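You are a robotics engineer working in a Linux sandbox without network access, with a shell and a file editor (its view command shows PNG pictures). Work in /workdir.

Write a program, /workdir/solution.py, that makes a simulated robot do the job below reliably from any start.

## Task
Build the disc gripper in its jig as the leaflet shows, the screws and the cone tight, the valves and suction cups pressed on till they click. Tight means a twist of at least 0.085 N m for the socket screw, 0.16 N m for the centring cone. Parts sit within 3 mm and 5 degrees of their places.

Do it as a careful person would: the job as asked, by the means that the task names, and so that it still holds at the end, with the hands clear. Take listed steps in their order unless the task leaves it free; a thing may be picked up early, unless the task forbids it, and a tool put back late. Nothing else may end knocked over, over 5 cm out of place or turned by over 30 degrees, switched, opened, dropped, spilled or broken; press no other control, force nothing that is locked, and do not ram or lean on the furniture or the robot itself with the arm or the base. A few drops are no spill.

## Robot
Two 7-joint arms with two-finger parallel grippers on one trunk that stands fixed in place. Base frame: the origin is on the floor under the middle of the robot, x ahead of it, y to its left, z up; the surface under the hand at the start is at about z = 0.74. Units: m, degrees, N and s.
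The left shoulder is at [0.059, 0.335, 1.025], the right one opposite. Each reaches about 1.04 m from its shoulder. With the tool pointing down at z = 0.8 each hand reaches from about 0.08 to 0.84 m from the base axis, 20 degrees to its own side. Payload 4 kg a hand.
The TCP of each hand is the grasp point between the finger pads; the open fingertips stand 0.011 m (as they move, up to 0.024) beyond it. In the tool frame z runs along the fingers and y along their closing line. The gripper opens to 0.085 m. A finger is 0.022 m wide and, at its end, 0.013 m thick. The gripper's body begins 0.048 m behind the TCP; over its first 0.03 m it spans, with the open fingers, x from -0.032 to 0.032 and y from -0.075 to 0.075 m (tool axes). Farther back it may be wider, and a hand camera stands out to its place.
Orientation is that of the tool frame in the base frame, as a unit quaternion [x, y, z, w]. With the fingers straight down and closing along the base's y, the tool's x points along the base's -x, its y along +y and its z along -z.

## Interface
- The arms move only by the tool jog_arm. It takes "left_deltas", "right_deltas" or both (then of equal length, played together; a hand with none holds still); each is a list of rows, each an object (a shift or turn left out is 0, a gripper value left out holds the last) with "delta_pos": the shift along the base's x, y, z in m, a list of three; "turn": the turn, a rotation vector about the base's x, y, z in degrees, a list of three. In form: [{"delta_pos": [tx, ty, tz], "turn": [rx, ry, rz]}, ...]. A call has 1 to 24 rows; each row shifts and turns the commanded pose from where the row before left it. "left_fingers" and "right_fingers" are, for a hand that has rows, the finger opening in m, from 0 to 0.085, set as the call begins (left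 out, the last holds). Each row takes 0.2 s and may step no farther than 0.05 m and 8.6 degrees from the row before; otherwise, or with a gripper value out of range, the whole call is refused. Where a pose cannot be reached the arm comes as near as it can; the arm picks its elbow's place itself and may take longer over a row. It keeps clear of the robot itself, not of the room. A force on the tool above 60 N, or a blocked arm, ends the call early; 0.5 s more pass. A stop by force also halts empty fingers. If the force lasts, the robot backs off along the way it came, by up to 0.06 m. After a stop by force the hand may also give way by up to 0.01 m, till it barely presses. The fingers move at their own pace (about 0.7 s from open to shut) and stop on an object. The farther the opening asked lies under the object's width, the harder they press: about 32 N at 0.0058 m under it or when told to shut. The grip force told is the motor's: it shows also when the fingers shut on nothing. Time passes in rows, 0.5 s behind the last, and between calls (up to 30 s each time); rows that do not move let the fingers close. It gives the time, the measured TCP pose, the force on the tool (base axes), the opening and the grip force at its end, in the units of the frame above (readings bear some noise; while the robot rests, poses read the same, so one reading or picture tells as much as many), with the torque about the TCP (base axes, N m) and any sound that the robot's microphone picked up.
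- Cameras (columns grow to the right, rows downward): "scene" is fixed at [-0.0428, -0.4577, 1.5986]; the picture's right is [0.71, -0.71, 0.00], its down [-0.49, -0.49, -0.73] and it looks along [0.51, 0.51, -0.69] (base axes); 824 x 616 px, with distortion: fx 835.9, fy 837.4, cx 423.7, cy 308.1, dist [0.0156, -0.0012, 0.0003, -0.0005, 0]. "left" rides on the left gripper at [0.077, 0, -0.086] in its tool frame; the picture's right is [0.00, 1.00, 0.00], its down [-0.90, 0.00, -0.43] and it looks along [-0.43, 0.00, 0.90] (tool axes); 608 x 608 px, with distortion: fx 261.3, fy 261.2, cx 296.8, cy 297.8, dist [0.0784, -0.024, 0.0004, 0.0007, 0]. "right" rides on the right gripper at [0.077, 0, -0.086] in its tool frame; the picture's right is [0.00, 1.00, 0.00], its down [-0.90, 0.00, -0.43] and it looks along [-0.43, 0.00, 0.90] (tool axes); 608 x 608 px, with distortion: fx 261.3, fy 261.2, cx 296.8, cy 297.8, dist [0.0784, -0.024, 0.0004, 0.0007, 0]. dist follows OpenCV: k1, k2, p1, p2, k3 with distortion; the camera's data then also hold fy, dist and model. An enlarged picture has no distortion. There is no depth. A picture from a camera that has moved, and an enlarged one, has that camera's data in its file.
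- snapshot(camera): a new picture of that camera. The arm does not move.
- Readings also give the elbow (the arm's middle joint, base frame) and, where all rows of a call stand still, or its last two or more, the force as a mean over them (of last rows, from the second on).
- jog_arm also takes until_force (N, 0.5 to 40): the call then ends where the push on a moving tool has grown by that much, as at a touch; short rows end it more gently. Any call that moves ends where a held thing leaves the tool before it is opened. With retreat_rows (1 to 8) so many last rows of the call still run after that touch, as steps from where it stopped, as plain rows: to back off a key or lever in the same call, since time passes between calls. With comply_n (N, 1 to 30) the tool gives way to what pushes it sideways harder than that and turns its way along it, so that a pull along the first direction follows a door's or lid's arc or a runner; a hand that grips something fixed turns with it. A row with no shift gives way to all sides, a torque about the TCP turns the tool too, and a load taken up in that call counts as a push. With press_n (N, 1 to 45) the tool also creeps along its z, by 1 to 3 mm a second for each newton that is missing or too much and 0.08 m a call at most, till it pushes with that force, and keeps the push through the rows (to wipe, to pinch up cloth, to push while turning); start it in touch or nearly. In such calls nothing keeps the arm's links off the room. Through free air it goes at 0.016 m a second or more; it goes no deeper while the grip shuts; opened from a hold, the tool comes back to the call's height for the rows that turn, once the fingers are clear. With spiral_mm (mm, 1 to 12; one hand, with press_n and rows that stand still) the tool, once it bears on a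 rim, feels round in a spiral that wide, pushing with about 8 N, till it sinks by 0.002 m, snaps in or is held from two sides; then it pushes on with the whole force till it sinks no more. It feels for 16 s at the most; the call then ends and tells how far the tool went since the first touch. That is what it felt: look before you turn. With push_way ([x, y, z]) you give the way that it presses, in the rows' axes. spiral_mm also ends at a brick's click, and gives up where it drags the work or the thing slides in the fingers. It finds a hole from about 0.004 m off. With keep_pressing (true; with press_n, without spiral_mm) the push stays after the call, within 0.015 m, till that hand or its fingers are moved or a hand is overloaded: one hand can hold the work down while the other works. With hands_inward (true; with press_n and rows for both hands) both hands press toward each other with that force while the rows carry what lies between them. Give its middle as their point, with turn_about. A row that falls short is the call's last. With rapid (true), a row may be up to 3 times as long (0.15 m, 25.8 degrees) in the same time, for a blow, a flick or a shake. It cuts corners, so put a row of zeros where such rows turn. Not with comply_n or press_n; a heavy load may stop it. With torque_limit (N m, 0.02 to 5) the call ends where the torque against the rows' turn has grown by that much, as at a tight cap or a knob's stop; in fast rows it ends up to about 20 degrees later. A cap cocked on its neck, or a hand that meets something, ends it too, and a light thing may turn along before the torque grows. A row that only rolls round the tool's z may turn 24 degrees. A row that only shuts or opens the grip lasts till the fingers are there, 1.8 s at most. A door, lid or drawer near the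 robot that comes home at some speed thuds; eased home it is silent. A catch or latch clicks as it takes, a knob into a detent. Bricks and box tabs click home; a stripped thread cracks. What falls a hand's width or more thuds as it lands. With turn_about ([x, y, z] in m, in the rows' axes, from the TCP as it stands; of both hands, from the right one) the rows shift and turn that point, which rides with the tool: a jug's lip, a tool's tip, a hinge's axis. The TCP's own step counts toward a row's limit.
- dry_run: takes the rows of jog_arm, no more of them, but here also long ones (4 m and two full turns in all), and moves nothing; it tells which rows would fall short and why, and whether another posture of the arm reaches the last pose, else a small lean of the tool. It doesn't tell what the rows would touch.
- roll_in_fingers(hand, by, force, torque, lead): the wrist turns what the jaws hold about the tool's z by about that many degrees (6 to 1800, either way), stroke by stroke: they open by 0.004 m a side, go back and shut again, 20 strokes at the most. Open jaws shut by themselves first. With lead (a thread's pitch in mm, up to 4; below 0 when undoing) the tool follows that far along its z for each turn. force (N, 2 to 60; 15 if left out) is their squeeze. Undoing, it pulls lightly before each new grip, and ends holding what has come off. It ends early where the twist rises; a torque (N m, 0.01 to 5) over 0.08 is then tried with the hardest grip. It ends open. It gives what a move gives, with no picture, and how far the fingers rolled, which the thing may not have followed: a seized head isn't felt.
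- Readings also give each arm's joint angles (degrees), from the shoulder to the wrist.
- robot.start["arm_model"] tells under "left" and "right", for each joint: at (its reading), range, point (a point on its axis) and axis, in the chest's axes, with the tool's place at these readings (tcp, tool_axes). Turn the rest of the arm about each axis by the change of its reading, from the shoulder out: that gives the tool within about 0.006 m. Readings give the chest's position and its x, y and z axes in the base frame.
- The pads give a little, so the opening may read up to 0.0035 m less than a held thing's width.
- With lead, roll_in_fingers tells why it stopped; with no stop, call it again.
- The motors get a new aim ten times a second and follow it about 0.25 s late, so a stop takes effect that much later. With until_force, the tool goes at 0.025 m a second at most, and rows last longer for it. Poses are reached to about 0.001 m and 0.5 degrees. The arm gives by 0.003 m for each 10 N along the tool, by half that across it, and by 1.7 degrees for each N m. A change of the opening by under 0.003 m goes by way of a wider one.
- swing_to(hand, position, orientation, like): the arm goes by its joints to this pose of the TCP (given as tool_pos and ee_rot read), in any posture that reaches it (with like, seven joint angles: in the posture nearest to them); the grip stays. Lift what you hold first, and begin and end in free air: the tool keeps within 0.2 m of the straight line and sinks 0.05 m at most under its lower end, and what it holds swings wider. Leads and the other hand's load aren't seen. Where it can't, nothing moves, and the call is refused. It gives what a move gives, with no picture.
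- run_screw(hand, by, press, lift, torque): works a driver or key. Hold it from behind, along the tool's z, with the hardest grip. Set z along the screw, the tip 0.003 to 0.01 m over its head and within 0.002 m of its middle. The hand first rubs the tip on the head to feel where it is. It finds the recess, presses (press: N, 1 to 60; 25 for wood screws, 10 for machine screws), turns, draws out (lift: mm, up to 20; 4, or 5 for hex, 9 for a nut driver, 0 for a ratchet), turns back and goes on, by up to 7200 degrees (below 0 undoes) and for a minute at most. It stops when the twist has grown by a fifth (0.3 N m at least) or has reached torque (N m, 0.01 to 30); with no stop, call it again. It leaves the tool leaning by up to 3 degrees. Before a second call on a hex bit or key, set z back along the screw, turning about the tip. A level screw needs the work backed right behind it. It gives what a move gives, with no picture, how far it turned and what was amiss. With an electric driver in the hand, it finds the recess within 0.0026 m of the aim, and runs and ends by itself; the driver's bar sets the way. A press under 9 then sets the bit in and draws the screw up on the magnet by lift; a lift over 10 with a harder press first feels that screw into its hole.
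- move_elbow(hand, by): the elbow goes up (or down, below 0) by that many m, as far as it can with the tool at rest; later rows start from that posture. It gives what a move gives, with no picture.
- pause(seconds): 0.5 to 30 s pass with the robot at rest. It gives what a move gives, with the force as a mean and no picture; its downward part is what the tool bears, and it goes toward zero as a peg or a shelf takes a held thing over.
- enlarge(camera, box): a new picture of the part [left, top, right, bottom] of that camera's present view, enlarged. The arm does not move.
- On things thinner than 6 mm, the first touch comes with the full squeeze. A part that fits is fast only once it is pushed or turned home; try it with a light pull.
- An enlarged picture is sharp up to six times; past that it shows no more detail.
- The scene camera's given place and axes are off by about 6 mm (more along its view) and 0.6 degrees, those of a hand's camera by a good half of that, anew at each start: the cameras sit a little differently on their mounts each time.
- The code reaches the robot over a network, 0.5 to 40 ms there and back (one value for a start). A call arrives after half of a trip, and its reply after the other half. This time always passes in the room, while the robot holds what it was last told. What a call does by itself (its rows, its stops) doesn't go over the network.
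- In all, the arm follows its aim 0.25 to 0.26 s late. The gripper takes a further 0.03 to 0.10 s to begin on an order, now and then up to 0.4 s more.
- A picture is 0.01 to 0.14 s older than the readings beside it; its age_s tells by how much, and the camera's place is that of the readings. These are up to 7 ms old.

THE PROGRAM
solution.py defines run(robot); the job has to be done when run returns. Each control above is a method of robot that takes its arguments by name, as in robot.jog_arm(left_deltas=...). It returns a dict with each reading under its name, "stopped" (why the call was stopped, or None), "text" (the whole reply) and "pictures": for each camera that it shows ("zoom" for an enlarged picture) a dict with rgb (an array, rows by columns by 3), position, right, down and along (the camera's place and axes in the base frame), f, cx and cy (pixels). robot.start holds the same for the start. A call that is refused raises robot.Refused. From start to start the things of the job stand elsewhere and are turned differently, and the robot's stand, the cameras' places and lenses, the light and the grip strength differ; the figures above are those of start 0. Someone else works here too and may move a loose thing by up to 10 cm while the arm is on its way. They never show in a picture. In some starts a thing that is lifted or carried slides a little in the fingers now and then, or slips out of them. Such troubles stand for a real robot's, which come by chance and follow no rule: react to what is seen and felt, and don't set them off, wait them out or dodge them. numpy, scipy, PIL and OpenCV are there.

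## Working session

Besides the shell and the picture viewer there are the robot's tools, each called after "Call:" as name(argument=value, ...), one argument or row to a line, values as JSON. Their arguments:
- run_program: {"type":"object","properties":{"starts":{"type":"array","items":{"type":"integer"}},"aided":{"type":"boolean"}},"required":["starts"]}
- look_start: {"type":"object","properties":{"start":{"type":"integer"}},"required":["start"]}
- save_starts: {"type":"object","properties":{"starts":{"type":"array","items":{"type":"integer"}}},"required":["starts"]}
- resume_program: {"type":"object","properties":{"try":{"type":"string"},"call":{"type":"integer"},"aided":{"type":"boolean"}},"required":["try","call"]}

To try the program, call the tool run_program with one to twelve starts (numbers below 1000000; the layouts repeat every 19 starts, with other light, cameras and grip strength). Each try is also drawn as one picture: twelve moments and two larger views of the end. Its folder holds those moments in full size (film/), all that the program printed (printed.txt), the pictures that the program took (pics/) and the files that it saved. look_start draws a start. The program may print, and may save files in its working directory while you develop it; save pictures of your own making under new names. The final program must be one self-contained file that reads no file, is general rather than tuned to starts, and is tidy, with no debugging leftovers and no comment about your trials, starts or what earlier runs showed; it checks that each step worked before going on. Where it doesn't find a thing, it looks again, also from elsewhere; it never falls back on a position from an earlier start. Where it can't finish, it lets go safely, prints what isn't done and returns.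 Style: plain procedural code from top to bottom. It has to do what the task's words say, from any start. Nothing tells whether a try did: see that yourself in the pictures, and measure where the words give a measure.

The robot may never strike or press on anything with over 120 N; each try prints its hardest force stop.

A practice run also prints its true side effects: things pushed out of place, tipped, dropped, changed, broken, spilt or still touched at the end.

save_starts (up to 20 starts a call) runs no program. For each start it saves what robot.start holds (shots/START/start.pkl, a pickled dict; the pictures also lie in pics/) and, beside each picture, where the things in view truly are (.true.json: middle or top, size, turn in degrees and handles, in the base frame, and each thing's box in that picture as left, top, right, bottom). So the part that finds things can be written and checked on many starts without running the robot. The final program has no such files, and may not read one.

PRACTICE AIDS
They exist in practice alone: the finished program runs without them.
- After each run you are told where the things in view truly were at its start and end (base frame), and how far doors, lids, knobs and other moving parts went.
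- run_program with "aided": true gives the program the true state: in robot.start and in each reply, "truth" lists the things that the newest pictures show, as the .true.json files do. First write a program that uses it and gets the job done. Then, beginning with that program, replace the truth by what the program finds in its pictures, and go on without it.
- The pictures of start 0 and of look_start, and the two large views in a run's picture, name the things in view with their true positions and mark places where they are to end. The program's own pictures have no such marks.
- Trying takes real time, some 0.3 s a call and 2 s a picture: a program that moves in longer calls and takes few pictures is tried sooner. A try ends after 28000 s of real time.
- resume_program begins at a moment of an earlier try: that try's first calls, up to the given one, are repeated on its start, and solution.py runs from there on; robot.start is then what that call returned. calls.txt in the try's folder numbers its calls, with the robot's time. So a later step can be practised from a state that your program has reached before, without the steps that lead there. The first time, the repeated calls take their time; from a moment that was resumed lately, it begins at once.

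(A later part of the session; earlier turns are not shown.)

```bash
cd /workdir && cat p_job.py
```

```text
# ---------------------------------------------------------------- seeing a thing from close by

def middle_of(thing):
    return transform(thing.pose, [0, 0, thing.kind.height - min(thing.kind.height / 2, 0.015)])


def shapes_round(job, thing):
    """What may hide parts of the thing: the fingers and its neighbours."""
    for hand in job.hands:
        if hand.part:
            hand.part.pose = hand.pose @ hand.grip
    near = [(other.kind.drawing, other.pose) for other in job.things if other is not thing
            and np.linalg.norm(other.pose[:2, 3] - thing.pose[:2, 3]) < thing.kind.radius + other.kind.radius + 0.06]
    return near + [(hand_shapes(hand.opening), hand.pose) for hand in job.hands
                   if np.linalg.norm(hand.pose[:2, 3] - thing.pose[:2, 3]) < 0.15]


def measure(job, hand, thing, reach=0.006, turn=4):
    """Looks at a standing thing and corrects its pose. Tells whether it was seen."""
    kind = thing.kind
    view = view_of(job, hand, middle_of(thing), np.hypot(kind.radius, min(kind.height, 0.05) / 3) + reach + 0.003)
    others = shapes_round(job, thing)
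    turns = np.arange(-turn, turn + 0.1, 2) if kind.repeat else [0]
    guesses = [nudged(thing.pose, np.array([0, 0, z, 0, 0, yaw])) for yaw in turns for z in (-1.2 * MM, 1.2 * MM)]
    pose = search(view, kind.drawing, guesses, reach, others)
    pose, share = refine(view, kind.drawing, pose, [0.002, 0.002, 0.002, 0.2, 0.2, 2 if kind.repeat else 0.01], others)
    if kind.radius < 0.02 or kind.name == "key":
        sight = middle_of(thing) - view["pose"][:3, 3]
        pose = shifted(pose, sight * (thing.pose[2, 3] - pose[2, 3]) / sight[2])
    if share >= kind.match:
        thing.pose = pose
    return share >= kind.match


def measure_grip(job, hand, settled=True):
    """Looks at the part in the hand and corrects how it sits there. Tells whether it was seen."""
    part, kind = hand.part, hand.part.kind
    view = view_of(job, hand, transform(hand.pose @ hand.grip, [0, 0, kind.height / 2]),
                   np.hypot(kind.radius, kind.height / 3) + 0.008)
    view["pose"] = hand.mount
    others = [(hand_shapes(hand.opening - MM), np.eye(4))]
    guesses = [shifted(hand.grip, [0, 0, z * MM]) for z in (-2, 0, 2, 4)]
    grip = search(view, kind.drawing, guesses, 0.004, others, level=False)
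    grip, share = refine(view, kind.drawing, grip, [0.002, 0.002, 0.002, 1, 2, 3 if kind.repeat else 0.01], others)
    if kind.radius < 0.015:
        sight = unit(transform(grip, [0, 0, kind.height / 2]) - hand.mount[:3, 3])
        axis = 0 if settled else 2
        grip = shifted(grip, sight * (hand.grip[axis, 3] - grip[axis, 3]) / sight[axis])
    if share >= kind.match:
        hand.grip = grip
    part.pose = hand.pose @ hand.grip
    return share >= kind.match


# ---------------------------------------------------------------- choosing a grip

def open_width(kind, margin=0.013):
    return min(kind.width + margin, 0.083)


def grasps(kind, pose, lean):
    """Tool poses in which a hand may hold a part that stands in this pose, leaning about its closing line."""
    pinch = transform(pose, [0, 0, kind.hold - 0.014 + (0.0015 if lean else 0)])
    first, step = {"plate": (0, 90), "key": (90, 180)}.get(kind.name, (0, 15))
    return [tool_pose(pinch, yaw_of(pose) + yaw) @ pose_of(turn=rotation([0, lean, 0])) @ pose_of([0, 0, -0.014])
            for yaw in range(first, 360, step)]


def viewpoint(kind, release):
    """Where the hand stops on its way to the release, to see both its part and the seat."""
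    height = max(kind.gap, 0.055) if kind.back else kind.gap
    return shifted(release, UP * height - unit(release[:3, 0] * [1, 1, 0]) * kind.back)


def best_release(hand, kind, grip, target, points):
    """The room and the tool pose in which the hand can best set its part on the target."""
    best = (-np.inf, -np.inf, None)
    points = points[np.linalg.norm(points[:, :2] - target[:2, 3], axis=1) > min(kind.radius, 0.03) + 0.001]
    for yaw in range(0, 360, kind.repeat or 15):
        pose = target @ upright([0, 0, 0], yaw) @ inverse(grip)
        if within_reach(hand, pose, viewpoint(kind, pose)):
            room = clearance(points, pose, open_width(kind, 0.008))
            worth = min(room, 0.004) + 0.1 * min(room, 0.015) - 3e-6 * abs(abs(wrist_roll(hand, pose)) - 100)
            best = max(best, (worth, room, pose), key=lambda option: option[0])
    return best[1:]


def plan(job, parts, targets, leans):
    """The part, hand, grasp and target that leave the most room at both ends, with the least lean."""
    options = []
    ends = obstacles(job, *parts)
    for lean in leans:
        for part, hand in product(parts, job.hands):
            points, releases = obstacles(job, part), {}
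            for grasp in grasps(part.kind, part.pose, lean):
                hover = shifted(grasp, UP * HOVER)
                if not (within_reach(hand, grasp, hover) and in_sight(points, hover, middle_of(part))):
                    continue
                room = clearance(points, grasp, open_width(part.kind))
                for index, target in enumerate(targets):
                    if part.kind.repeat or index not in releases:
                        releases[index] = best_release(hand, part.kind, inverse(grasp) @ part.pose, target, ends)
                    end_room, release = releases[index]
                    if release is None:
                        continue
                    worth = (min(room, 0.003) + min(end_room, 0.003) + 0.2 * min(room, 0.012) + 0.1 * min(end_room, 0.012)
                             - 1e-4 * abs(lean) - 3e-6 * abs(tool_yaw(hand, release) - tool_yaw(hand, grasp))
                             - 0.03 * sum(max(0, stretch(hand, pose) - 0.67) for pose in (grasp, release)))
                    options.append(SimpleNamespace(worth=worth, room=room, end_room=end_room, part=part, hand=hand,
                                                   grasp=grasp))
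        if any(min(option.room, option.end_room) > 0.002 for option in options):
            break
    return max(options, key=lambda option: option.worth, default=None)


def free_spot(job, part):
    """A place on the bench, well clear of other things, that both hands reach."""
    room = ndimage.distance_transform_edt(job.ground) * CELL
    for point in obstacles(job, part)[::10]:
        room = np.minimum(room + 0.0, np.linalg.norm(BENCH[..., :2] - point[:2], axis=-1))
    far = np.max([np.linalg.norm(BENCH[..., :2] - hand.shoulder[:2], axis=-1) for hand in job.hands], 0)
    worth = np.minimum(room, part.kind.radius + 0.06) - 0.3 * np.maximum(far - 0.62, 0) - 0.01 * far
    return upright(BENCH[np.unravel_index(worth.argmax(), worth.shape)])


# ---------------------------------------------------------------- picking up and setting in

def pick(job, hand, part, grasp):
    kind = part.kind
    grip = inverse(grasp) @ upright(part.pose[:3, 3], yaw_of(part.pose))
    travel(job, hand, shifted(grasp, UP * HOVER), open_width(kind))
    if not measure(job, hand, part):
        raise Lost(part, "is not where it was")
    grasp = upright(part.pose[:3, 3], yaw_of(part.pose)) @ inverse(grip)
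    move(job, hand, at_height(grasp, hand.pose[2, 3]), rest=0)
    if move(job, hand, grasp, until_force=6, rest=0):
        raise Lost(part, "is in the way of the fingers")
    if not kind.repeat:
        lean = np.radians(180 - lean_of(grasp))
        gap = (grasp[2, 3] - part.pose[2, 3] - fingertip(hand.opening) * np.cos(lean) - 0.009 * np.sin(lean)
               - (0.009 if kind.name == "screw" else 0))
        if move(job, hand, shifted(hand.pose, -UP * (gap + 0.004)), step=0.001, until_force=3):
            move(job, hand, shifted(hand.pose, UP * gap), rest=0)
        else:
            move(job, hand, grasp, rest=0)
    if abs(set_fingers(job, hand, 0) - kind.width) > 0.004:
        set_fingers(job, hand, open_width(kind))
        raise Lost(part, "is not between the fingers")
    hand.part, hand.grip = part, grip
    if kind.name != "key":
        measure_grip(job, hand, settled=False)
    move(job, hand, shifted(hand.pose, UP * HOVER), step=0.012)


def line_up(job, hand, support, seats):
    """Brings the held part over one of the seats (poses in the support's frame), by what the camera shows of both.

    Gives that seat and the tool pose in which the part sits in it.
    """
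    kind, points = hand.part.kind, obstacles(job)
    options = [(*best_release(hand, kind, hand.grip, support.pose @ seat, points), seat) for seat in seats]
    _, release, seat = max(options, key=lambda option: option[0])
    if release is None:
        raise Trouble(f"the {kind.name} cannot reach its place in this grip")
    seated = inverse(support.pose) @ release @ hand.grip
    travel(job, hand, viewpoint(kind, release))
    if kind.name != "key" and not measure_grip(job, hand):
        raise Trouble(f"the {kind.name} has shifted in the fingers")
    if not measure(job, hand, support):
        raise Trouble(f"the {support.kind.name} is not seen")
    release = support.pose @ seated @ inverse(hand.grip)
    move(job, hand, at_height(release, hand.pose[2, 3]), shifted(release, UP * kind.gap), step=0.015, rest=0)
    return seat, release


def lower(job, hand, release):
    """Lowers the held part into its seat, feeling round for the opening if it bears on the rim."""
    kind = hand.part.kind
    move(job, hand, shifted(release, -UP * 0.004), step=0.002, until_force=4 if kind.radius < 0.02 else 8)
    if hand.pose[2, 3] - release[2, 3] > kind.entry:
        move(job, hand, rest=3, press_n=8, spiral_mm=3, push_way=[0, 0, -1])
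    if hand.pose[2, 3] - release[2, 3] > kind.entry:
        raise Trouble(f"the {kind.name} does not go in")


def let_go(job, hand, pose):
    """Leaves the held part standing in the pose and draws the hand back."""
    part, hand.part = hand.part, None
    part.pose = pose
    set_fingers(job, hand, max(hand.opening, open_width(part.kind, 0.008)))
    move(job, hand, shifted(hand.pose, UP * HOVER), step=0.015)
    return part


def put_down(job, hand):
    """Stands the held thing in its place in the rack, or else on a free spot of the bench."""
    part = hand.part
    if part.home is not None:
        rack = named(job, "rack")[0]
        if part.kind.name == "key":
            find_key_tip(job, hand, rack, np.array([0, 0.032, 0.033]))
        _, release = line_up(job, hand, rack, [part.home])
        lower(job, hand, release)
    else:
        _, release = best_release(hand, part.kind, hand.grip, free_spot(job, part), obstacles(job))
        if release is None:
            raise Trouble(f"there is no place to put the {part.kind.name} down")
        travel(job, hand, shifted(release, UP * 0.02))
        move(job, hand, shifted(release, -UP * 0.006), step=0.002, until_force=4)
    let_go(job, hand, release @ hand.grip)
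    if not measure(job, hand, part):
        raise Lost(part, "does not stand where it was put")


def fetch(job, name, targets, leans=LEANS):
    """Gives a hand that holds a part of this kind in a grip that suits one of the targets.

    A part that no hand can take straight there is first put down where both reach it.
    """
    for hand in job.hands:
        if hand.part:
            return hand
    parts = [thing for thing in named(job, name) if not thing.mounted]
    choice = plan(job, parts, targets, leans)
    if (choice is None or choice.room < 0) and parts[0].home is None:
        detour = plan(job, parts, [free_spot(job, parts[0])], LEANS)
        if detour and detour.room > 0:
            pick(job, detour.hand, detour.part, detour.grasp)
            put_down(job, detour.hand)
            choice = plan(job, parts, targets, leans)
    if choice is None:
        raise GiveUp(f"no hand can bring the {name} to its place")
    pick(job, choice.hand, choice.part, choice.grasp)
    return choice.hand


# ---------------------------------------------------------------- the key

def upright_key(hand, support, place):
    """The key's pose on a place of the support, leaning a little toward the shoulder if the arm is at full stretch."""
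    tip, yaw = transform(support.pose, place), yaw_of(hand.pose @ hand.grip)
    outward = unit(np.cross(UP, hand.shoulder - tip))
    for lean in np.arange(0, 3.1, 0.5):
        pose = pose_of(tip, rotation(outward * lean) @ rotation([0, 0, yaw]))
        if stretch(hand, shifted(pose @ inverse(hand.grip), UP * 0.02)) < ARM_LENGTH - 0.005:
            break
    return pose


def key_over(job, hand, support, place, gap):
    """Brings the key's tip to the gap over a place of the support. Gives the tool pose in which the tip is there."""
    travel(job, hand, shifted(upright_key(hand, support, place) @ inverse(hand.grip), UP * 0.02))
    if not measure(job, hand, support):
        raise Trouble(f"the {support.kind.name} is not seen")
    pose = upright_key(hand, support, place) @ inverse(hand.grip)
    move(job, hand, shifted(pose, UP * gap), step=0.006)
    return pose


def find_key_tip(job, hand, support, place):
    """Sets the key's tip lightly on a bare place of the support, and reads from a picture where it is in the hand."""
    pose = key_over(job, hand, support, place, 0.012)
    if not move(job, hand, shifted(pose, -UP * 0.008), step=0.001, until_force=3):
        raise Trouble("the key's tip touches nothing")
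    measure(job, hand, support)
    guess = at_height(hand.pose @ hand.grip, transform(support.pose, place)[2])
    view = view_of(job, hand, guess[:3, 3], 0.02)
    seen, share = refine(view, KEY_TIP, search(view, KEY_TIP, [guess], 0.008), [0.001, 0.001, 1e-5, 1, 1, 0.01])
    tip = transform(inverse(hand.pose), seen[:3, 3])
    move(job, hand, shifted(hand.pose, UP * 0.022), step=0.01)
    if share < 0.45:
        raise Trouble("the key's tip is not seen")
    axis = unit(np.array([0, 0, tip[2] - 0.107]) - tip)
    hand.grip = pose_of(tip, rotation(np.degrees(np.cross(hand.grip[:3, 2], axis))) @ hand.grip[:3, :3])


# ---------------------------------------------------------------- the steps of the leaflet

def set_in(job, name, support, seats, fasten=None, leans=LEANS):
    """Sets one part of this kind into one of the seats, which is then taken off the list."""
    hand = fetch(job, name, [support.pose @ seat for seat in seats], leans)
    seat, release = line_up(job, hand, support, seats)
    pose = release @ hand.grip
    lower(job, hand, release)
    if fasten:
        fasten(job, hand)
    part = let_go(job, hand, pose)
    part.mounted = True
    measure(job, hand, part)
    seats[:] = [other for other in seats if other is not seat]


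def press_home(job, hand):
    """Presses the held part down, harder and harder, till it clicks."""
    for force in (12, 20, 30, 40):
        if "snap" not in job.reply["text"]:
            move(job, hand, rest=8, press_n=force, push_way=[0, 0, -1])
    if "snap" not in job.reply["text"]:
        raise Trouble(f"the {hand.part.kind.name} does not click home")


def spin_tight(job, hand):
    """Screws the held cone down with the fingers."""
    for _ in range(5):
        reply = command(job, hand, "roll_in_fingers", hand=hand.side, by=1800, force=15, torque=CONE_TORQUE, lead=1.0)
        if reply["stopped"]:
            return
    raise Trouble("the cone does not come tight")


def tighten(job, plate, seat):
    """Drives the screw that stands in this seat of the plate down with the key, till it is tight."""
    rack = named(job, "rack")[0]
    hand = fetch(job, "key", [rack.pose @ named(job, "key")[0].home], (0,))
    find_key_tip(job, hand, plate, rotation([0, 0, 45]) @ unit(seat[:3, 3] * [1, 1, 0]) * 0.027 + UP * 0.008)
    head = seat[:3, 3] + UP * KINDS["screw"].height
    for _ in range(8):
        key_over(job, hand, plate, head, 0.005)
        reply = command(job, hand, "run_screw", hand=hand.side, by=5000, press=10, lift=5, torque=SCREW_TORQUE)
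        tip = transform(inverse(plate.pose) @ hand.pose @ hand.grip, [0, 0, 0])
        move(job, hand, shifted(hand.pose, UP * 0.012), step=0.005)
        if reply["stopped"] and "twist" in reply["stopped"]:
            return
        head[2] = max(head[2] - 0.002, 0.014)
    raise Trouble("the screw does not come tight")


def recover(job, trouble):
    """Gets the hands clear after a step has failed, and finds again what was lost."""
    lost = [trouble.part] if isinstance(trouble, Lost) else []
    for hand in job.hands:
        if hand.part and hand.opening < hand.part.kind.width - 0.005:
            hand.part.pose = hand.pose @ hand.grip
            lost, hand.part = [hand.part], None
        if hand.pose[2, 3] < 0.95:
            move(job, hand, drawn_in(hand, shifted(hand.pose, UP * HOVER), np.inf), step=0.012)
    for part in lost:
        job.things.remove(part)
        look_again(job, part.pose[:3, 3])


def insist(job, step, *arguments):
    """Runs a step, and after a mishap runs it again."""
    for _ in range(5):
        try:
            return step(job, *arguments)
        except Trouble as trouble:
            print(trouble)
            recover(job, trouble)
    raise GiveUp("a step keeps failing")


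def fill(job, name, support, places, height, fasten=None, leans=LEANS):
    seats = [upright(np.r_[place, height] * MM) for place in places]
    while seats:
        insist(job, set_in, name, support, seats, fasten, leans)


def get_ready(job):
    for hand in job.hands:
        move(job, hand, parked(hand), fingers=0.03)
        calibrate(job, hand)


def build(job):
    get_ready(job)
    insist(job, survey)
    jig = named(job, "jig")[0]
    insist(job, set_in, "block", jig, [upright([0, 0, 0.025], 90)])
    block = named(job, "block")[0]
    insist(job, set_in, "plate", block, [upright([0, 0, 0.038])])
    plate = named(job, "plate")[0]
    threads = transform(inverse(plate.pose) @ block.pose, [(-0.019, 0, 0), (0.019, 0, 0)])[:, :2] / MM
    holes = [min(spokes(19), key=lambda place: np.linalg.norm(place - thread)) for thread in threads]
    fill(job, "screw", plate, holes, -3)
    for place in holes:
        insist(job, tighten, plate, upright(np.r_[place, -3] * MM))
    insist(job, put_down, next(hand for hand in job.hands if hand.part))
    fill(job, "cone", plate, [(0, 0)], 8, spin_tight, (0,))
    fill(job, "valve", plate, NIPPLES, 8, press_home)
    fill(job, "spring", plate, POSTS, 8)
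    fill(job, "cup", plate, POSTS, 28, press_home)


def run(robot):
    job = SimpleNamespace(robot=robot, reply=robot.start, things=[], wall=np.zeros((0, 3)),
                          ground=np.zeros(BENCH.shape[:2], bool),
                          hands=[new_hand(robot.start, side) for side in ("left", "right")])
    try:
        build(job)
    except GiveUp as reason:
        print("Not finished:", reason)
    for hand in job.hands:
        travel(job, hand, parked(hand))
```

```bash
cd /workdir && cat p_draw.py p_fit.py
```

```text
# ---------------------------------------------------------------- drawings of the parts (mm)

def stencil(polygon):
    """A raster of the polygon's inside, for quick tests of what a solid hides."""
    polygon = np.asarray(polygon, float)
    cell = max(0.1, np.ptp(polygon, axis=0).max() / 600)
    low = polygon.min(0) - 3 * cell
    width, height = (np.ptp(polygon, axis=0) / cell).astype(int) + 7
    mask = np.zeros((height, width), np.uint8)
    cv2.fillPoly(mask, [np.round((polygon - low) / cell).astype(np.int32)], 1)
    return cv2.erode(mask, np.ones((5, 5), np.uint8)) > 0, low, cell


def lathe(profile, at=(0, 0), rings=None):
    """A turned solid from (radius, z) points, bottom up; rings lists the points that show as edges."""
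    profile = np.array(profile, float)
    section = np.vstack([profile, profile[::-1] * [-1, 1]])
    return {"profile": profile, "at": np.array(at, float), "stencil": stencil(section),
            "rings": profile if rings is None else profile[list(rings)]}


def prism(corners, bottom, top, edges="top bottom sides"):
    return {"corners": np.array(corners, float), "bottom": bottom, "top": top, "edges": edges,
            "stencil": stencil(corners)}


def oblong(size_x, size_y, at=(0, 0)):
    return np.array([(1, 1), (-1, 1), (-1, -1), (1, -1)]) * [size_x / 2, size_y / 2] + at


def hole(radius, z, at=(0, 0)):
    return {"rings": np.array([(radius, z)], float), "at": np.array(at, float)}


def pocket(corners, z):
    return {"corners": np.array(corners, float), "bottom": z, "top": z, "edges": "top"}


def spokes(radius, first=0, count=4):
    angles = np.radians(first + np.arange(count) * 360 / count)
    return radius * np.stack([np.cos(angles), np.sin(angles)], 1)


def peg(radius, bottom, top, at, chamfer=1.0):
    return lathe([(radius, bottom), (radius, top - chamfer), (radius - chamfer, top)], at, rings=[2])



def strokes(*ends):
    return {"lines": [(np.array(a, float), np.array(b, float)) for a, b in ends]}


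def rounded_box(size, middle, radius):
    """A box with rounded edges, of which only the outline shows."""
    signs = np.array([(x, y, z) for x in (-1, 1) for y in (-1, 1) for z in (-1, 1)])
    bulges = radius * unit(np.array([(x, y, z) for x in (0, 1) for y in (0, 1) for z in (0, 1)][1:], float))
    return {"hull": (signs[:, None] * (np.array(size) / 2 - radius + bulges)).reshape(-1, 3) + middle}

# ---------------------------------------------------------------- fitting a drawing to a picture

def hidden_by(drawing, points, eye):
    """Which points (mm, in the drawing's frame) its solids hide from the eye."""
    steps = np.r_[np.arange(0.6, 14, 0.6), np.arange(14, 60, 1.5), np.arange(60, 280, 5)]
    probes = points[:, None] + unit(eye - points)[:, None] * steps[:, None]
    hidden = np.zeros(len(points), bool)
    for shape in drawing:
        if "stencil" not in shape:
            continue
        if "profile" in shape:
            flat = np.stack([np.linalg.norm(probes[..., :2] - shape["at"], axis=-1), probes[..., 2]], -1)
            level = True
        else:
            flat = probes[..., :2]
            level = (probes[..., 2] > shape["bottom"] + 0.15) & (probes[..., 2] < shape["top"] - 0.15)
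        mask, low, cell = shape["stencil"]
        index = np.clip(np.round((flat - low) / cell).astype(int), 0, np.array(mask.shape[::-1]) - 1)
        hidden |= (mask[index[..., 1], index[..., 0]] & level).any(1)
    return hidden


def edges_of(drawing, eye, spacing):
    """Points and directions (mm) along the drawing's creases and along its outlines as seen from the eye."""
    points, ways, lines = [], [], []
    for shape in drawing:
        lines += shape.get("lines", [])
        for radius, z in shape.get("rings", []):
            around = spokes(1.0, 3, max(16, int(2 * np.pi * radius / spacing)))
            points.append(np.c_[shape["at"] + radius * around, np.full(len(around), z)])
            ways.append(np.c_[-around[:, 1], around[:, 0], np.zeros(len(around))])
        if "profile" in shape:
            toward = eye[:2] - shape["at"]
            for (r0, z0), (r1, z1) in zip(shape["profile"][:-1], shape["profile"][1:]):
                if z1 - z0 < 1.5:
                    continue
                grazing = (r0 + (r1 - r0) / (z1 - z0) * (eye[2] - z0)) / (np.linalg.norm(toward) + 1e-9)
                for side in (-1, 1) if abs(grazing) < 1 else ():
                    angle = np.arctan2(toward[1], toward[0]) + side * np.arccos(grazing)
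                    out = np.array([np.cos(angle), np.sin(angle)])
                    lines.append((np.r_[shape["at"] + r0 * out, z0], np.r_[shape["at"] + r1 * out, z1]))
        if "hull" in shape:
            rays = unit(shape["hull"] - eye)
            flat = rays @ np.linalg.svd(rays.mean(0, keepdims=True))[2].T
            rim = shape["hull"][cv2.convexHull(np.float32(flat[:, 1:] / flat[:, :1]), returnPoints=False).ravel()]
            lines += zip(rim, np.roll(rim, 1, 0))
        if "corners" in shape:
            for a, b in zip(shape["corners"], np.roll(shape["corners"], 1, 0)):
                for level in ("top", "bottom"):
                    if level in shape["edges"]:
                        lines.append((np.r_[a, shape[level]], np.r_[b, shape[level]]))
                if "sides" in shape["edges"]:
                    lines.append((np.r_[a, shape["bottom"]], np.r_[a, shape["top"]]))
    for a, b in lines:
        count = max(1, int(np.linalg.norm(b - a) / spacing))
        points.append(a + np.outer((np.arange(count) + 0.5) / count, b - a))
        ways.append(np.tile(unit(b - a), (count, 1)))
    return np.vstack(points), np.vstack(ways)


def project(view, points):
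    local = transform(inverse(view["pose"]), points)
    return view["f"] * local[..., :2] / np.maximum(local[..., 2:], 1e-3) + view["centre"]


def ray_to_height(view, pixels, z):
    flat = (np.asarray(pixels, float) - view["centre"]) / view["f"]
    rays = np.concatenate([flat, np.ones_like(flat[..., :1])], -1) @ view["pose"][:3, :3].T
    return view["pose"][:3, 3] + rays * (z - view["pose"][2, 3]) / np.minimum(rays[..., 2:], -1e-3)


def in_picture(view, pixels, border=3):
    return ((pixels > border) & (pixels < np.array(view["rgb"].shape[1::-1]) - 1 - border)).all(-1)


def seen_edges(view, drawing, pose, others, spacing):
    """The drawing's edge points and directions (m, own frame) that should show in the view."""
    eye = view["pose"][:3, 3]
    local_eye = transform(inverse(pose), eye) / MM
    points, ways = edges_of(drawing, local_eye, spacing)
    placed = transform(pose, points * MM)
    keep = in_picture(view, project(view, placed))
    keep[keep] = ~hidden_by(drawing, points[keep], local_eye)
    for other, other_pose in others:
        back = inverse(other_pose)
        keep[keep] = ~hidden_by(other, transform(back, placed[keep]) / MM, transform(back, eye) / MM)
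    return points[keep] * MM, ways[keep]


def pixels_and_normals(view, pose, points, ways):
    pixels = project(view, transform(pose, points))
    along = unit(project(view, transform(pose, points + 0.1 * MM * ways)) - pixels)
    return pixels, np.stack([-along[:, 1], along[:, 0]], 1)


def slopes_of(rgb, blur):
    """Colour gradients across and down the picture, relative to the brightness nearby."""
    smooth = cv2.GaussianBlur(rgb.astype(np.float32), (0, 0), blur)
    level = cv2.GaussianBlur(smooth.mean(2), (0, 0), 8 * blur)[..., None] + 20
    return [cv2.Sobel(smooth, cv2.CV_32F, *order) * (blur / 8) / level for order in ((1, 0), (0, 1))]


def edge_maps(view, shrink):
    """For twelve directions, how much each place of the shrunk picture looks like an edge across it."""
    small = cv2.resize(view["rgb"], None, fx=1 / shrink, fy=1 / shrink, interpolation=cv2.INTER_AREA)
    across, down = slopes_of(small, 0.9)
    strengths = [np.linalg.norm(across * np.cos(a) + down * np.sin(a), axis=2) for a in np.arange(12) * np.pi / 12]
    strengths = np.array([s / (s + 0.04) for s in strengths])
    return strengths - np.roll(strengths, 6, 0)


def search(view, drawing, poses, reach, others=(), level=True):
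    """The best match among the poses, each slid by up to reach (level, or square to the view)."""
    middle = np.mean(transform(poses[0], seen_edges(view, drawing, poses[0], (), 3.0)[0]), 0)
    if not np.isfinite(middle).all():
        return poses[0]
    depth = transform(inverse(view["pose"]), middle)[2]
    per_mm = view["f"] * MM / depth
    shrink = max(1, int(round(per_mm * 0.4)))
    span = int(reach / MM * per_mm / shrink) + 1
    maps = np.pad(edge_maps(view, shrink), ((0, 0), (span, span), (span, span)))
    best = (-np.inf, poses[0], np.zeros(2))
    for pose in poses:
        points, ways = seen_edges(view, drawing, pose, others, 4.0 * shrink / per_mm)
        pixels, normals = pixels_and_normals(view, pose, points, ways)
        bins = np.round(np.arctan2(normals[:, 1], normals[:, 0]) / np.pi * 12).astype(int) % 12
        votes = np.zeros((2 * span + 1, 2 * span + 1), np.float32)
        for direction, (u, v) in zip(bins, ((pixels + 0.5) / shrink).astype(int)):
            window = maps[direction, v:v + 2 * span + 1, u:u + 2 * span + 1]
            if window.shape == votes.shape:
                votes += window
        votes /= len(points) + 10
        if votes.max() > best[0]:
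            v, u = np.unravel_index(votes.argmax(), votes.shape)
            best = (votes.max(), pose, np.array([u - span, v - span], float) * shrink)
    _, pose, slide = best
    if level:
        return shifted(pose, ray_to_height(view, project(view, middle) + slide, middle[2]) - middle)
    return shifted(pose, view["pose"][:3, :2] @ slide * depth / view["f"])


def refine(view, drawing, pose, spread, others=(), prior=None):
    """Draws the pose onto the picture's edges. spread is how far its six values may lie from the prior.

    Gives the pose and the share of the expected edges that were found in place.
    """
    if "slopes" not in view:
        view["slopes"] = slopes_of(view["rgb"], 1.2)
    prior = pose if prior is None else prior
    spread = np.asarray(spread, float)
    per_mm = view["f"] * MM / np.linalg.norm(pose[:3, 3] - view["pose"][:3, 3])
    share = 0.0
    for stage, width in enumerate((max(4.0, 0.9 * per_mm), max(3.0, 0.55 * per_mm), 3.0, 2.5, 2.5)):
        if stage in (0, 2):
            points, ways = seen_edges(view, drawing, pose, others, max(0.4, 4.0 / per_mm))
        if len(points) < 12:
            return pose, 0.0
        pixels, normals = pixels_and_normals(view, pose, points, ways)
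        offsets = np.arange(-int(2 * width), int(2 * width) + 1) * 0.75
        line = (pixels[:, None] + normals[:, None] * offsets[:, None]).astype(np.float32)
        across, down = (cv2.remap(s, line[..., 0], line[..., 1], cv2.INTER_LINEAR) for s in view["slopes"])
        nu, nv = normals[:, 0, None, None], normals[:, 1, None, None]
        strength = np.linalg.norm(across * nu + down * nv, axis=2)
        askew = np.linalg.norm(down * nu - across * nv, axis=2)
        inner = strength[:, 1:-1]
        peaks = (inner >= strength[:, :-2]) & (inner > strength[:, 2:]) & (inner > 1.5 * askew[:, 1:-1])
        worth = peaks * inner / (inner + 0.03)
        pick = np.argmax(worth * np.exp(-0.5 * (offsets[1:-1] / width) ** 2), 1)
        rows = np.arange(len(points))
        before, at, after = strength[rows, pick], strength[rows, pick + 1], strength[rows, pick + 2]
        found = offsets[pick + 1] + 0.375 * np.clip((after - before) / (2 * at - before - after + 1e-9), -1, 1)
        worth = worth[rows, pick]
        steps = np.diag([1e-5] * 3 + [0.01] * 3)
        moves = np.stack([((project(view, transform(nudged(pose, s), points)) - pixels) * normals).sum(1) / s.sum()
                          for s in steps], 1) * spread
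        start, change = difference(pose, prior) / spread, np.zeros(6)
        for _ in range(6):
            weights = 0.3 * worth / (1 + ((found - moves @ change) / (0.3 * width)) ** 2) ** 2
            normal = moves.T @ (moves * weights[:, None]) + np.eye(6)
            change = np.linalg.solve(normal, moves.T @ (weights * found) - start)
        pose = nudged(pose, change * spread)
        share = np.mean((worth > 0.2) & (np.abs(found - moves @ change) < max(1.3, 0.2 * per_mm)))
    return pose, share
```

```bash
cd /workdir && cat p_plan.py p_scan.py
```

```text
# ---------------------------------------------------------------- keeping clear of things

def fingertip(opening):
    """How far the fingertips stand beyond the TCP."""
    return (24 - 13 * (min(opening, 0.085) / 0.085) ** 2.8) * MM


def hand_boxes(opening):
    """The hand as boxes that reach up without end: x from, x to, half the width, lowest z (tool frame)."""
    half = opening / MM / 2
    return MM * np.array([(-11, 11, half + 13, fingertip(opening) / MM), (-11, 11, half + 17, 0),
                          (-20, 20, half + 33, -16), (-20, 20, 77, -34), (-32, 32, 77, -46), (-57, 101, 22, -76),
                          (-38, 38, 77, -76), (-57, 84, 48, -135)])


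def hand_shapes(opening):
    """The hand as a drawing, for what it hides from its camera."""
    half = opening / MM / 2
    sides = [(22, half, half + 7, -16, fingertip(opening) / MM), (22, half + 7, half + 18, -40, fingertip(opening) / MM - 7),
             (36, half + 8, half + 36, -45, -14), (40, 0.5 * half + 2, 77, -100, -32)]
    return [prism(oblong(40, 80), -100, -46)] + [
        prism(oblong(size, outer - inner, (0, side * (inner + outer) / 2)), bottom, top)
        for size, inner, outer, bottom, top in sides for side in (-1, 1)]


def surface_points(thing):
    shapes = [{**shape, "edges": "top"} if "corners" in shape else shape for shape in thing.kind.drawing]
    return transform(thing.pose, edges_of(shapes, np.array([1.0, 0, 1000]), 5.0)[0] * MM)


def obstacles(job, *left_out):
    held = [hand.part for hand in job.hands]
    things = [thing for thing in job.things if not any(thing is other for other in (*left_out, *held))]
    return np.vstack([job.wall] + [surface_points(thing) for thing in things])


def clearance(points, pose, opening, part=None, grip=None):
    """The least distance from the hand, and the part in it, to the points."""
    local = transform(inverse(pose), points[np.abs(points[:, :2] - pose[:2, 3]).max(1) < 0.25])
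    boxes = hand_boxes(opening)
    if part is not None:
        radius = part.kind.radius
        boxes = np.vstack([boxes, (grip[0, 3] - radius, grip[0, 3] + radius, radius, grip[2, 3])])
    x, y, z = local.T[:, :, None]
    gaps = np.stack([np.maximum(boxes[:, 0] - x, x - boxes[:, 1]), np.abs(y) - boxes[:, 2], z - boxes[:, 3]])
    return (np.linalg.norm(np.maximum(gaps, 0), axis=0) + np.minimum(gaps.max(0), 0)).min(initial=0.05)


def in_sight(points, pose, point):
    """Whether the camera of a hand in this pose has a free view of the point."""
    line = transform(pose, CAMERA_MOUNT[:3, 3]) - point
    along = (points - point) @ unit(line)
    aside = np.linalg.norm(points - point - along[:, None] * unit(line), axis=1)
    return not np.any((along > 0.03) & (along < np.linalg.norm(line)) & (aside < 0.013))


def within_reach(hand, *poses):
    return all(stretch(hand, pose) < ARM_LENGTH and abs(wrist_roll(hand, pose)) < 152 for pose in poses)


def at_height(pose, z):
    return shifted(pose, UP * (z - pose[2, 3]))


def drawn_in(hand, pose, x_limit):
    """The pose, brought toward the shoulder till it is within reach and no farther ahead than x_limit."""
    inward = unit((hand.shoulder - pose[:3, 3]) * [1, 1, 0]) * 0.005
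    for _ in range(60):
        if stretch(hand, pose) > ARM_LENGTH or pose[0, 3] > x_limit:
            pose = shifted(pose, inward)
    return pose


def route(job, hand, target, opening):
    """Corners of a low path to the target that passes over all that stands on the bench."""
    points = obstacles(job)
    below = max(fingertip(0), hand.grip[2, 3] if hand.part else 0)
    lowest = TABLE + 0.06 + below
    best = (-np.inf, None)
    for height in lowest + np.arange(0, 0.2, 0.012):
        for x_limit in (np.inf, job.wall[:, 0].min(initial=9) - 0.13):
            ends = [at_height(pose, max(height, pose[2, 3])) for pose in (hand.pose, target)]
            corners = [drawn_in(hand, ends[0], np.inf), drawn_in(hand, ends[0], x_limit),
                       drawn_in(hand, ends[1], x_limit), drawn_in(hand, ends[1], np.inf)]
            room = np.inf
            for start, end in zip(corners, corners[1:]):
                count = int(np.linalg.norm(end[:3, 3] - start[:3, 3]) / 0.02
                            + abs(tool_yaw(hand, end) - tool_yaw(hand, start)) / 12) + 2
                for pose in poses_between(hand, start, end, np.linspace(0, 1, count)):
                    room = min(room, clearance(points, pose, opening, hand.part, hand.grip))
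            if room > best[0] + 0.002:
                best = (room, corners + [target])
            if best[0] > 0.012:
                return best[1]
    return best[1]


def restore_posture(job, hand):
    """Brings an arm whose elbow has strayed back to its usual posture, in free air."""
    move(job, hand, at_height(drawn_in(hand, at_height(hand.pose, 1.02), 0.45), 1.02))
    pose = tool_pose([0.42, 0.3 * hand.sign, 1.05], 30 * hand.sign)
    usual = [-5, 20, -30, 95, 10, 70, 120] if hand.side == "left" else [-30, 25, -55, 95, 22, 72, 150]
    command(job, hand, "swing_to", hand=hand.side, position=pose[:3, 3].tolist(),
            orientation=Rotation.from_matrix(pose[:3, :3]).as_quat().tolist(), like=usual)


def travel(job, hand, target, fingers=None):
    """Takes the hand to the target, after the other hand has made room."""
    for other in job.hands:
        if other is not hand and np.linalg.norm(other.pose[:3, 3] - parked(other)[:3, 3]) > 0.02 \
                and np.abs(parked(hand) - target).max() > 1e-6:
            travel(job, other, parked(other))
    for _ in range(2):
        opening = hand.opening if fingers is None else max(hand.opening, fingers)
        corners = route(job, hand, target, opening)
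        if fingers is not None and clearance(obstacles(job), hand.pose, opening) < 0.005:
            move(job, hand, corners[0], rest=0)
        move(job, hand, *corners, fingers=fingers, step=0.025 if hand.part else 0.04)
        miss = difference(hand.pose, target)
        if np.linalg.norm(miss[:3]) < 0.006 and np.linalg.norm(miss[3:]) < 1.5:
            return
        restore_posture(job, hand)
    raise Trouble(f"the {hand.side} arm does not reach {target[:3, 3].round(3)}")


def parked(hand):
    return tool_pose([0.33, 0.47 * hand.sign, 0.98], 75 * hand.sign)


# ---------------------------------------------------------------- finding the things on the bench

CELL = 2.5 * MM
BENCH = np.stack(np.meshgrid(np.arange(0.2, 1.0, CELL), np.arange(-0.75, 0.75, CELL), [TABLE], indexing="ij"), -1)[:, :, 0]


@dataclass(eq=False)
class Thing:
    kind: SimpleNamespace
    pose: np.ndarray
    mounted: bool = False
    home: np.ndarray = None


def named(job, name):
    return [thing for thing in job.things if thing.kind.name == name]


def missing(job):
    return [name for name, kind in KINDS.items() if len(named(job, name)) < kind.count]


def grown(cells, margin):
    size = 2 * int(round(margin / CELL)) + 1
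    return cv2.dilate(cells.astype(np.uint8), cv2.getStructuringElement(cv2.MORPH_ELLIPSE, (size, size))) > 0


def colours_on_bench(view):
    """The bench's cells that the view shows, those where it shows the green mat, and the others by their tint."""
    pixels = project(view, BENCH).astype(np.float32)
    shown = in_picture(view, pixels) & (pixels[..., 1] < view["centre"][1] - 0.02 * view["f"])
    flat = cv2.remap(cv2.GaussianBlur(view["rgb"], (0, 0), 1.2), pixels[..., 0], pixels[..., 1], cv2.INTER_LINEAR)
    red, green, blue = np.moveaxis(np.log(flat + 6.0), -1, 0)
    greenness, warmth = green - (red + blue) / 2, red - blue
    mat = shown & (greenness > 0.09) & (warmth < 0.4)
    if mat.any():
        warmth = warmth - np.median(warmth[mat])
        mat = shown & (greenness > 0.58 * np.median(greenness[mat])) & (np.abs(warmth) < 0.35)
    grey = np.hypot(2 * greenness, warmth - 0.05) < 0.42
    tint = np.select([grey, warmth < 0, greenness < -0.16 * warmth], ["grey", "blue", "red"], "orange")
    return shown, mat, {name: shown & ~mat & (tint == name) for name in ("grey", "blue", "red", "orange")}


def slices_of(shape):
    """Level outlines (mm) that together fill a solid."""
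    if "profile" in shape:
        radii, heights = shape["profile"].T
        levels = np.linspace(heights[0], heights.max(), int(np.ptp(heights) / 3) + 2)
        outlines = [shape["at"] + spokes(np.interp(z, np.maximum.accumulate(heights), radii), 0, 16) for z in levels]
    else:
        levels = np.linspace(shape["bottom"], shape["top"], int((shape["top"] - shape["bottom"]) / 5) + 2)
        outlines = [shape["corners"]] * len(levels)
    return [np.c_[outline, np.full(len(outline), z)] for outline, z in zip(outlines, levels)]


def shadow_of(kind, pose, view):
    """The cells of the bench that a thing hides from the camera."""
    cells = np.zeros(BENCH.shape[:2], np.uint8)
    for outline in [outline for shape in kind.drawing if "stencil" in shape for outline in slices_of(shape)]:
        spots = (ray_to_height(view, project(view, transform(pose, outline * MM)), TABLE) - BENCH[0, 0]) / CELL
        cv2.fillPoly(cells, [np.round(spots[:, 1::-1] * 16).astype(np.int32)], 1, shift=4)
    return cells > 0


def blobs_of(cells):
    """The patches that are no smaller than the smallest part."""
    labels, count = ndimage.label(ndimage.binary_opening(ndimage.binary_fill_holes(cells), np.ones((2, 2))))
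    return [labels == label for label in np.flatnonzero(np.bincount(labels.ravel())[1:] >= 10) + 1]


def fit_blob(view, kind, blob):
    """Fits a standing thing of this kind to the patch. Gives its pose and by how much it passes as a match."""
    middle = BENCH[blob].mean(0)
    shadow = shadow_of(kind, upright(middle), view)
    if not 0.45 < blob.sum() / shadow.sum() < 2.2:
        return None, -1
    guesses = []
    for yaw in range(0, kind.repeat or 1, 6):
        if yaw % 12 == 0:
            offset = middle - BENCH[shadow_of(kind, upright(middle, yaw), view)].mean(0)
        guesses.append(upright(middle + offset, yaw))
    pose = search(view, kind.drawing, guesses, 0.003 + 0.25 * kind.radius)
    pose, share = refine(view, kind.drawing, pose, [0.003, 0.003, 1e-5, 0.01, 0.01, 3 if kind.repeat else 0.01])
    shadow = shadow_of(kind, pose, view)
    overlap = (shadow & blob).sum() / (shadow | blob).sum()
    return pose, min(share - 0.5 * kind.match, overlap - 0.45)


def take_stock(job, view):
    """Brings the list of things up to date with a view from above. Gives the middles of patches that it cuts."""
    shown, mat, tints = colours_on_bench(view)
    known = np.zeros_like(mat)
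    for thing in list(job.things):
        shadow = shadow_of(thing.kind, thing.pose, view)
        if not thing.mounted and thing.home is None and (shadow & mat).sum() > 0.6 * shadow.sum():
            job.things.remove(thing)
        else:
            known |= grown(shadow, 0.005)
    rim = grown(~shown, CELL)
    on_mat = np.zeros(known.shape, np.uint8)
    if mat.any():
        cv2.fillConvexPoly(on_mat, cv2.convexHull(np.argwhere(mat)[:, ::-1].astype(np.int32)), 1)
    blobs = [(blob, tint) for tint, cells in tints.items() for blob in blobs_of(cells & ~known)]
    cut = []
    for blob, tint in sorted(blobs, key=lambda pair: -pair[0].sum()):
        blob &= ~known
        if blob.sum() < 10 or on_mat[blob].mean() < 0.7:
            continue
        if (blob & rim).any():
            cut.append(BENCH[blob].mean(0))
            continue
        fits = [(*fit_blob(view, kind, blob), kind) for kind in KINDS.values() if kind.tint == tint and kind.name != "screw"]
        pose, margin, kind = max(fits, key=lambda fit: fit[1])
        if margin > 0:
            found = [Thing(kind, pose, kind.name in ("jig", "rack"))]
            if kind.name == "rack":
                homes = [(name, upright(np.array(place) * MM)) for name, place in IN_RACK]
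                found += [Thing(KINDS[name], pose @ home, home=home) for name, home in homes]
            for thing in found:
                job.things.append(thing)
                known |= grown(shadow_of(thing.kind, thing.pose, view), 0.005)
    job.ground |= mat | (known & shown)
    return cut


def lookout(hand, spot):
    """The pose from which the hand's camera looks down on the spot, as steeply as its reach allows."""
    outward = unit(np.cross(UP, hand.shoulder - spot))
    for lean in range(0, 40, 2):
        pose = pose_of(spot, rotation(outward * lean)) @ tool_pose([-0.07, 0, 0.355], 180 * hand.sign)
        if stretch(hand, pose) < ARM_LENGTH - 0.03:
            break
    return pose


def scan(job, place):
    spot = np.array([np.clip(place[0], 0.38, 0.78), np.clip(place[1], -0.6, 0.6), TABLE])
    hand = job.hands[0 if spot[1] >= 0 else 1]
    travel(job, hand, lookout(hand, spot))
    return take_stock(job, enlarged(job, hand, (159, 13, 435, 289)))


def places_on_bench(xs, ys):
    """A grid of places, the left hand's first, in the order of a short path."""
    return [(x, y) for row, y in enumerate(ys) for x in xs[::(-1) ** row]]


def look_round(job, places, thorough=False):
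    """Scans the places, and then what their views cut, till nothing is missing."""
    cut = []
    for place in places:
        if thorough or missing(job):
            cut += scan(job, place)
    while cut and missing(job):
        place = cut.pop(0)
        if not job.ground[tuple(np.round((place - BENCH[0, 0])[:2] / CELL).astype(int))]:
            scan(job, place)
            cut = [other for other in cut if np.linalg.norm(other - place) > 0.06]


def look_again(job, near):
    """Searches for what is missing, first near the given place, then all over the bench from other viewpoints."""
    ring = near[:2] + np.vstack([(0, 0), spokes(0.13, 45)])
    look_round(job, ring)
    look_round(job, places_on_bench((0.4, 0.56, 0.76), (0.6, 0.37, 0.12, -0.12, -0.37, -0.6)))
    if missing(job):
        raise GiveUp("not found: " + ", ".join(missing(job)))


def far_wall(ground):
    """Points on whatever closes off the bench's far side, such as the leaflet, which leans away."""
    closed = ndimage.binary_opening(~ground & (BENCH[..., 0] > 0.55), np.ones((16, 3)))
    starts = np.where(closed, BENCH[..., 0], 2).min(0) + 2 * ~(ground & (BENCH[..., 0] < 0.6)).any(0)
    starts = ndimage.minimum_filter1d(ndimage.median_filter(starts, 41), 13)
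    feet = [(x, y) for x, y in zip(starts[::5], BENCH[0, ::5, 1]) if x < 0.87 and abs(y) < 0.6]
    return np.array([(x + 0.3 * z, y, TABLE + z) for x, y in feet for z in np.arange(0, 0.28, 0.015)]).reshape(-1, 3)


def survey(job):
    look_round(job, places_on_bench((0.42, 0.7), (0.5, 0.25, 0.0, -0.25, -0.5)), thorough=True)
    look_again(job, np.array([0.55, 0.0]))
    job.wall = far_wall(job.ground)
```

```bash
cd /workdir && cat d_log.py x_key.py lib.py tr.sh sv.py ed.py st.py; ls runs | tail -20; nproc; free -g
```

```text
import pickle, time, traceback
np.set_printoptions(precision=2, suppress=True, linewidth=200)
LOG=[]; TR=open('trace.txt','w'); NC=[0]; LAST={}
def note(*a): print(*a,file=TR,flush=True)
def keep(tag,view,**k):
    ok,j=cv2.imencode('.jpg',view['rgb'],[1,95])
    LOG.append(dict(tag=tag,jpg=j,view={a:view[a] for a in('f','centre','pose')},**k)); return len(LOG)-1
def mm6(d): return np.round(np.array(d)*[1e3,1e3,1e3,1,1,1],1)
def wrapped(f):
    inner=globals()[f.__name__[1:]]; globals()[f.__name__[1:]]=lambda *a,**k:f(inner,*a,**k)
@wrapped
def _command(inner,job,hand,control,doubt=0.01,/,**a):
    try: return inner(job,hand,control,doubt,**a)
    finally:
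        r=job.reply; h=hand.side; NC[0]+=1
        ex=[l for l in r['text'].split('\n') if not l.startswith(('left_','right_','chest','t:','left joints','right joints'))]
        ex=[l.replace('the force on the tool changed by as much as was asked; the commanded pose now lies on the row\'s line, as far along as the tool got','TOUCH') for l in ex]
        op={k:(round(v,4) if isinstance(v,float) else v) for k,v in a.items() if 'deltas' not in k and k not in('hand','push_way','press','lift','by','lead')}
        note(f"#{NC[0]} {r['t']} {h[0]} {control[:4]}",op or '',np.round(hand.pose[:3,3]*1000,1),f"y{tool_yaw(hand,hand.pose):.0f}",'e',np.round((np.array(r[h+'_tool_pos'])-hand.pose[:3,3])*1e3,1),'F',r[h+'_force'],'T',r[h+'_wrist_torque'],'o',r[h+'_opening'],r[h+'_grasp_force'],ex or '')
@wrapped
def _enlarged(inner,*a): NC[0]+=1; return inner(*a)
@wrapped
def _refine(inner,view,drawing,pose,*a,**k):
    r=inner(view,drawing,pose,*a,**k); LAST.update(view=view,pose=r[0],share=r[1],others=a[1] if len(a)>1 else ()); return r
@wrapped
def _measure(inner,job,hand,thing,*a,**k):
    p=thing.pose; r=inner(job,hand,thing,*a,**k); n=thing.kind.name
    note('  measure',n,keep('m '+n,LAST['view'],pose=LAST['pose'],kind=n,guess=p,hand=hand.pose,opening=hand.opening,things=[(t.kind.name,t.pose) for t in job.things if t is not thing]),mm6(difference(LAST['pose'],p)),(thing.pose[:3,3]*1e3).round(1),round(LAST['share'],2),'' if r else 'UNSEEN'); return r
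@wrapped
def _measure_grip(inner,job,hand,*a,**k):
    p=hand.grip; r=inner(job,hand,*a,**k); n=hand.part.kind.name
    note('  grip',n,keep('g '+n,LAST['view'],pose=LAST['pose'],kind=n,guess=p,opening=hand.opening),mm6(difference(hand.grip,p)),(LAST['pose'][:3,3]*1e3).round(1),round(LAST['share'],2),'' if r else 'UNSEEN'); return r
@wrapped
def _find_key_tip(inner,job,hand,*a):
    try: inner(job,hand,*a)
    finally: note('  tip',keep('tip',LAST['view'],pose=LAST['pose'],kind='key'),hand.grip[:3,3]*1e3,round(LAST['share'],2))
@wrapped
def _take_stock(inner,job,view):
    b=list(job.things); t0=time.process_time(); r=inner(job,view); f=lambda ts:[(t.kind.name,*(t.pose[:2,3]*1e3).round().astype(int).tolist()) for t in ts]
    note('  scan',keep('scan',view,things=[(t.kind.name,t.pose,t.mounted) for t in b]),round(time.process_time()-t0,1),'+',f([t for t in job.things if t not in b]),'-',f([t for t in b if t not in job.things]),'cut',len(r)); return r
@wrapped
def _far_wall(inner,g):
    r=inner(g); LOG.append(dict(tag='ground',ground=np.packbits(g),wall=r)); return r
@wrapped
def _plan(inner,job,parts,*a):
    t0=time.process_time(); r=inner(job,parts,*a); note('==',parts[0].kind.name,r and (r.hand.side,round(float(r.room)*1e3,1),round(float(r.end_room)*1e3,1),round(180-lean_of(r.grasp))),round(time.process_time()-t0,1)); return r
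@wrapped
def _line_up(inner,*a):
    r=inner(*a); LAST['rel']=r[1]; return r
def depth(hand): note('  depth',mm6(difference(hand.pose,LAST['rel'])))
@wrapped
def _lower(inner,job,hand,rel):
    try: inner(job,hand,rel)
    finally: depth(hand)
@wrapped
def _press_home(inner,job,hand):
    try: inner(job,hand)
    finally: depth(hand)
@wrapped
def _recover(inner,job,t): note('!! TROUBLE',t); inner(job,t)
@wrapped
def _calibrate(inner,job,h): r=inner(job,h); note('  calib',r,round(LAST['share'],2),mm6(difference(h.mount,CAMERA_MOUNT))); return r
_run=run
def run(robot):
    try: _run(robot)
    finally: pickle.dump(LOG,open('log.pkl','wb'))

CK={}
def checkpoint(job,name):
    ix=lambda t:None if t is None else job.things.index(t)
    CK[name]=pickle.dumps(dict(NC=NC[0],wall=job.wall,ground=job.ground,things=[(t.kind.name,t.pose,t.mounted,t.home) for t in job.things],hands=[{**vars(h),'part':ix(h.part)} for h in job.hands])); note('CHECKPOINT',name,NC[0]); pickle.dump(CK,open('ck.pkl','wb'))
def restore(job):
    import base64,zlib
    d=pickle.loads(zlib.decompress(base64.b64decode(STATE))); NC[0]=d['NC']; job.wall,job.ground=d['wall'],d['ground']; job.things=[Thing(KINDS[a[0]],*a[1:]) for a in d['things']]
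    job.hands=[SimpleNamespace(**{**h,'part':None if h['part'] is None else job.things[h['part']]}) for h in d['hands']]
@wrapped
def _tighten(inner,job,*a):
    if 'key' not in CK: checkpoint(job,'key')
    return inner(job,*a)
@wrapped
def _fill(inner,job,name,*a):
    checkpoint(job,name); return inner(job,name,*a)
def about(hand,pose,yaw,shift=(0,0,0)):
    tip=transform(pose,hand.grip[:3,3]); return shifted(pose_of(tip)@upright([0,0,0],yaw)@pose_of(-tip)@pose,np.array(shift))
def tipz(job,hand,plate): note('   TIP',(transform(inverse(plate.pose)@hand.pose@hand.grip,[0,0,0])*1e3).round(1))
def tighten(job,plate,seat):
    rack = named(job, "rack")[0]
    hand = fetch(job, "key", [rack.pose @ named(job, "key")[0].home], (0,))
    checkpoint(job,'held')
    find_key_tip(job, hand, plate, rotation([0, 0, 45]) @ unit(seat[:3, 3] * [1, 1, 0]) * 0.027 + UP * 0.008)
    pose=key_over(job, hand, plate, seat[:3, 3] + UP * KINDS["screw"].height, 0.005)
    move(job,hand,shifted(pose,-UP*.006),step=.001,until_force=2); tipz(job,hand,plate)
    keep('t',view_of(job,hand,transform(hand.pose,hand.grip[:3,3]),.01))
    for k in range(8):
        move(job,hand,about(hand,hand.pose,-15),press_n=3,push_way=[0,0,-1],rest=2); tipz(job,hand,plate)
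        if k%2: keep('t',view_of(job,hand,transform(hand.pose,hand.grip[:3,3]),.01))
    raise GiveUp('x')
import pickle,sys,time,glob
from PIL import Image
for f in "p_head.py p_draw.py p_parts.py p_fit.py p_arm.py p_plan.py p_scan.py p_job.py".split(): exec(open(f).read())
exec(open('dv.py').read().split("exec(open(f).read())\n")[1])
def vw(e): return dict(e['view'],rgb=cv2.imdecode(e['jpg'],1))
#!/bin/bash
# tr.sh RUN 'sed range' : compact trace
sed -n "$2p" runs/$1/trace.txt | sed -E "s/ e \[[^]]*\]//; s/ jog_ / /; s/'(left|right)_fingers': /f/; s/'//g; s/until_force: /uf/; s/  +/ /g; s/\[ /[/g; s/stopped in row [0-9]+ \((left|right) hand\): //; s/the commanded pose is now the measured one//; s/the (left|right) tool went since the first touch/went/" | if [ -z "$3" ]; then sed -E 's/ T \[[^]]*\]//'; else cat; fi | cut -c1-${W:-200}
# sv.py RUN:i RUN:j ... : show logged views with overlay
exec(open('lib.py').read())
ims=[]; C={}
for a in sys.argv[1:]:
    if ':' in a: r,a=a.split(':'); L=C.setdefault(r,None) or logs(r); C[r]=L
    e=L[int(a)]; v=vw(e); o=[]
    if 'hand' in e: o=[(KINDS[n].drawing,p) for n,p in e['things'] if np.linalg.norm(p[:2,3]-e['pose'][:2,3])<.13]+[(hand_shapes(e['opening']),e['hand'])]
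    im=overlay(v,[(KEY_TIP if e['tag']=='tip' else KINDS[e['kind']].drawing,e['pose'])] if 'pose' in e else [],others=o); cv2.putText(im,f"{r[4:]}:{a} {e['tag']}",(3,20),0,.7,(255,255,0),2); ims.append(im)
c=min(len(ims),3 if len(ims)<7 else 4); show(ims,c,w=450 if c==3 else 340 if c==4 else 600)
def sub(f,a,b,n=1):
    s=open(f).read(); assert a in s,(f,a); assert n==0 or s.count(a)==n,(f,a,s.count(a)); open(f,'w').write(s.replace(a,b))
def between(f,a,b,new):
    s=open(f).read(); i=s.index(a); j=s.index(b,i) if b else len(s); open(f,'w').write(s[:i]+new+s[j:])
# st.py RUN name -> x_state.py, prints call number
import sys,pickle,base64,zlib
b=pickle.load(open(f'runs/{sys.argv[1]}/ck.pkl','rb'))[sys.argv[2]]; print('call',pickle.loads(b)['NC']); open('x_state.py','w').write('STATE=%r\n'%base64.b64encode(zlib.compress(b)))
011_start14
011_start15
011_start17
011_start2
012_start10
013_start10
014_start10
015_start10
016_start10
017_start10
018_start10
019_start16
019_start5
019_start7
020_start10
020_start16
020_start5
020_start7
021_start16
021_start7
2
               total        used        free      shared  buff/cache   available
Mem:               3           0           3           0           0           3
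Swap:              0           0           0
```

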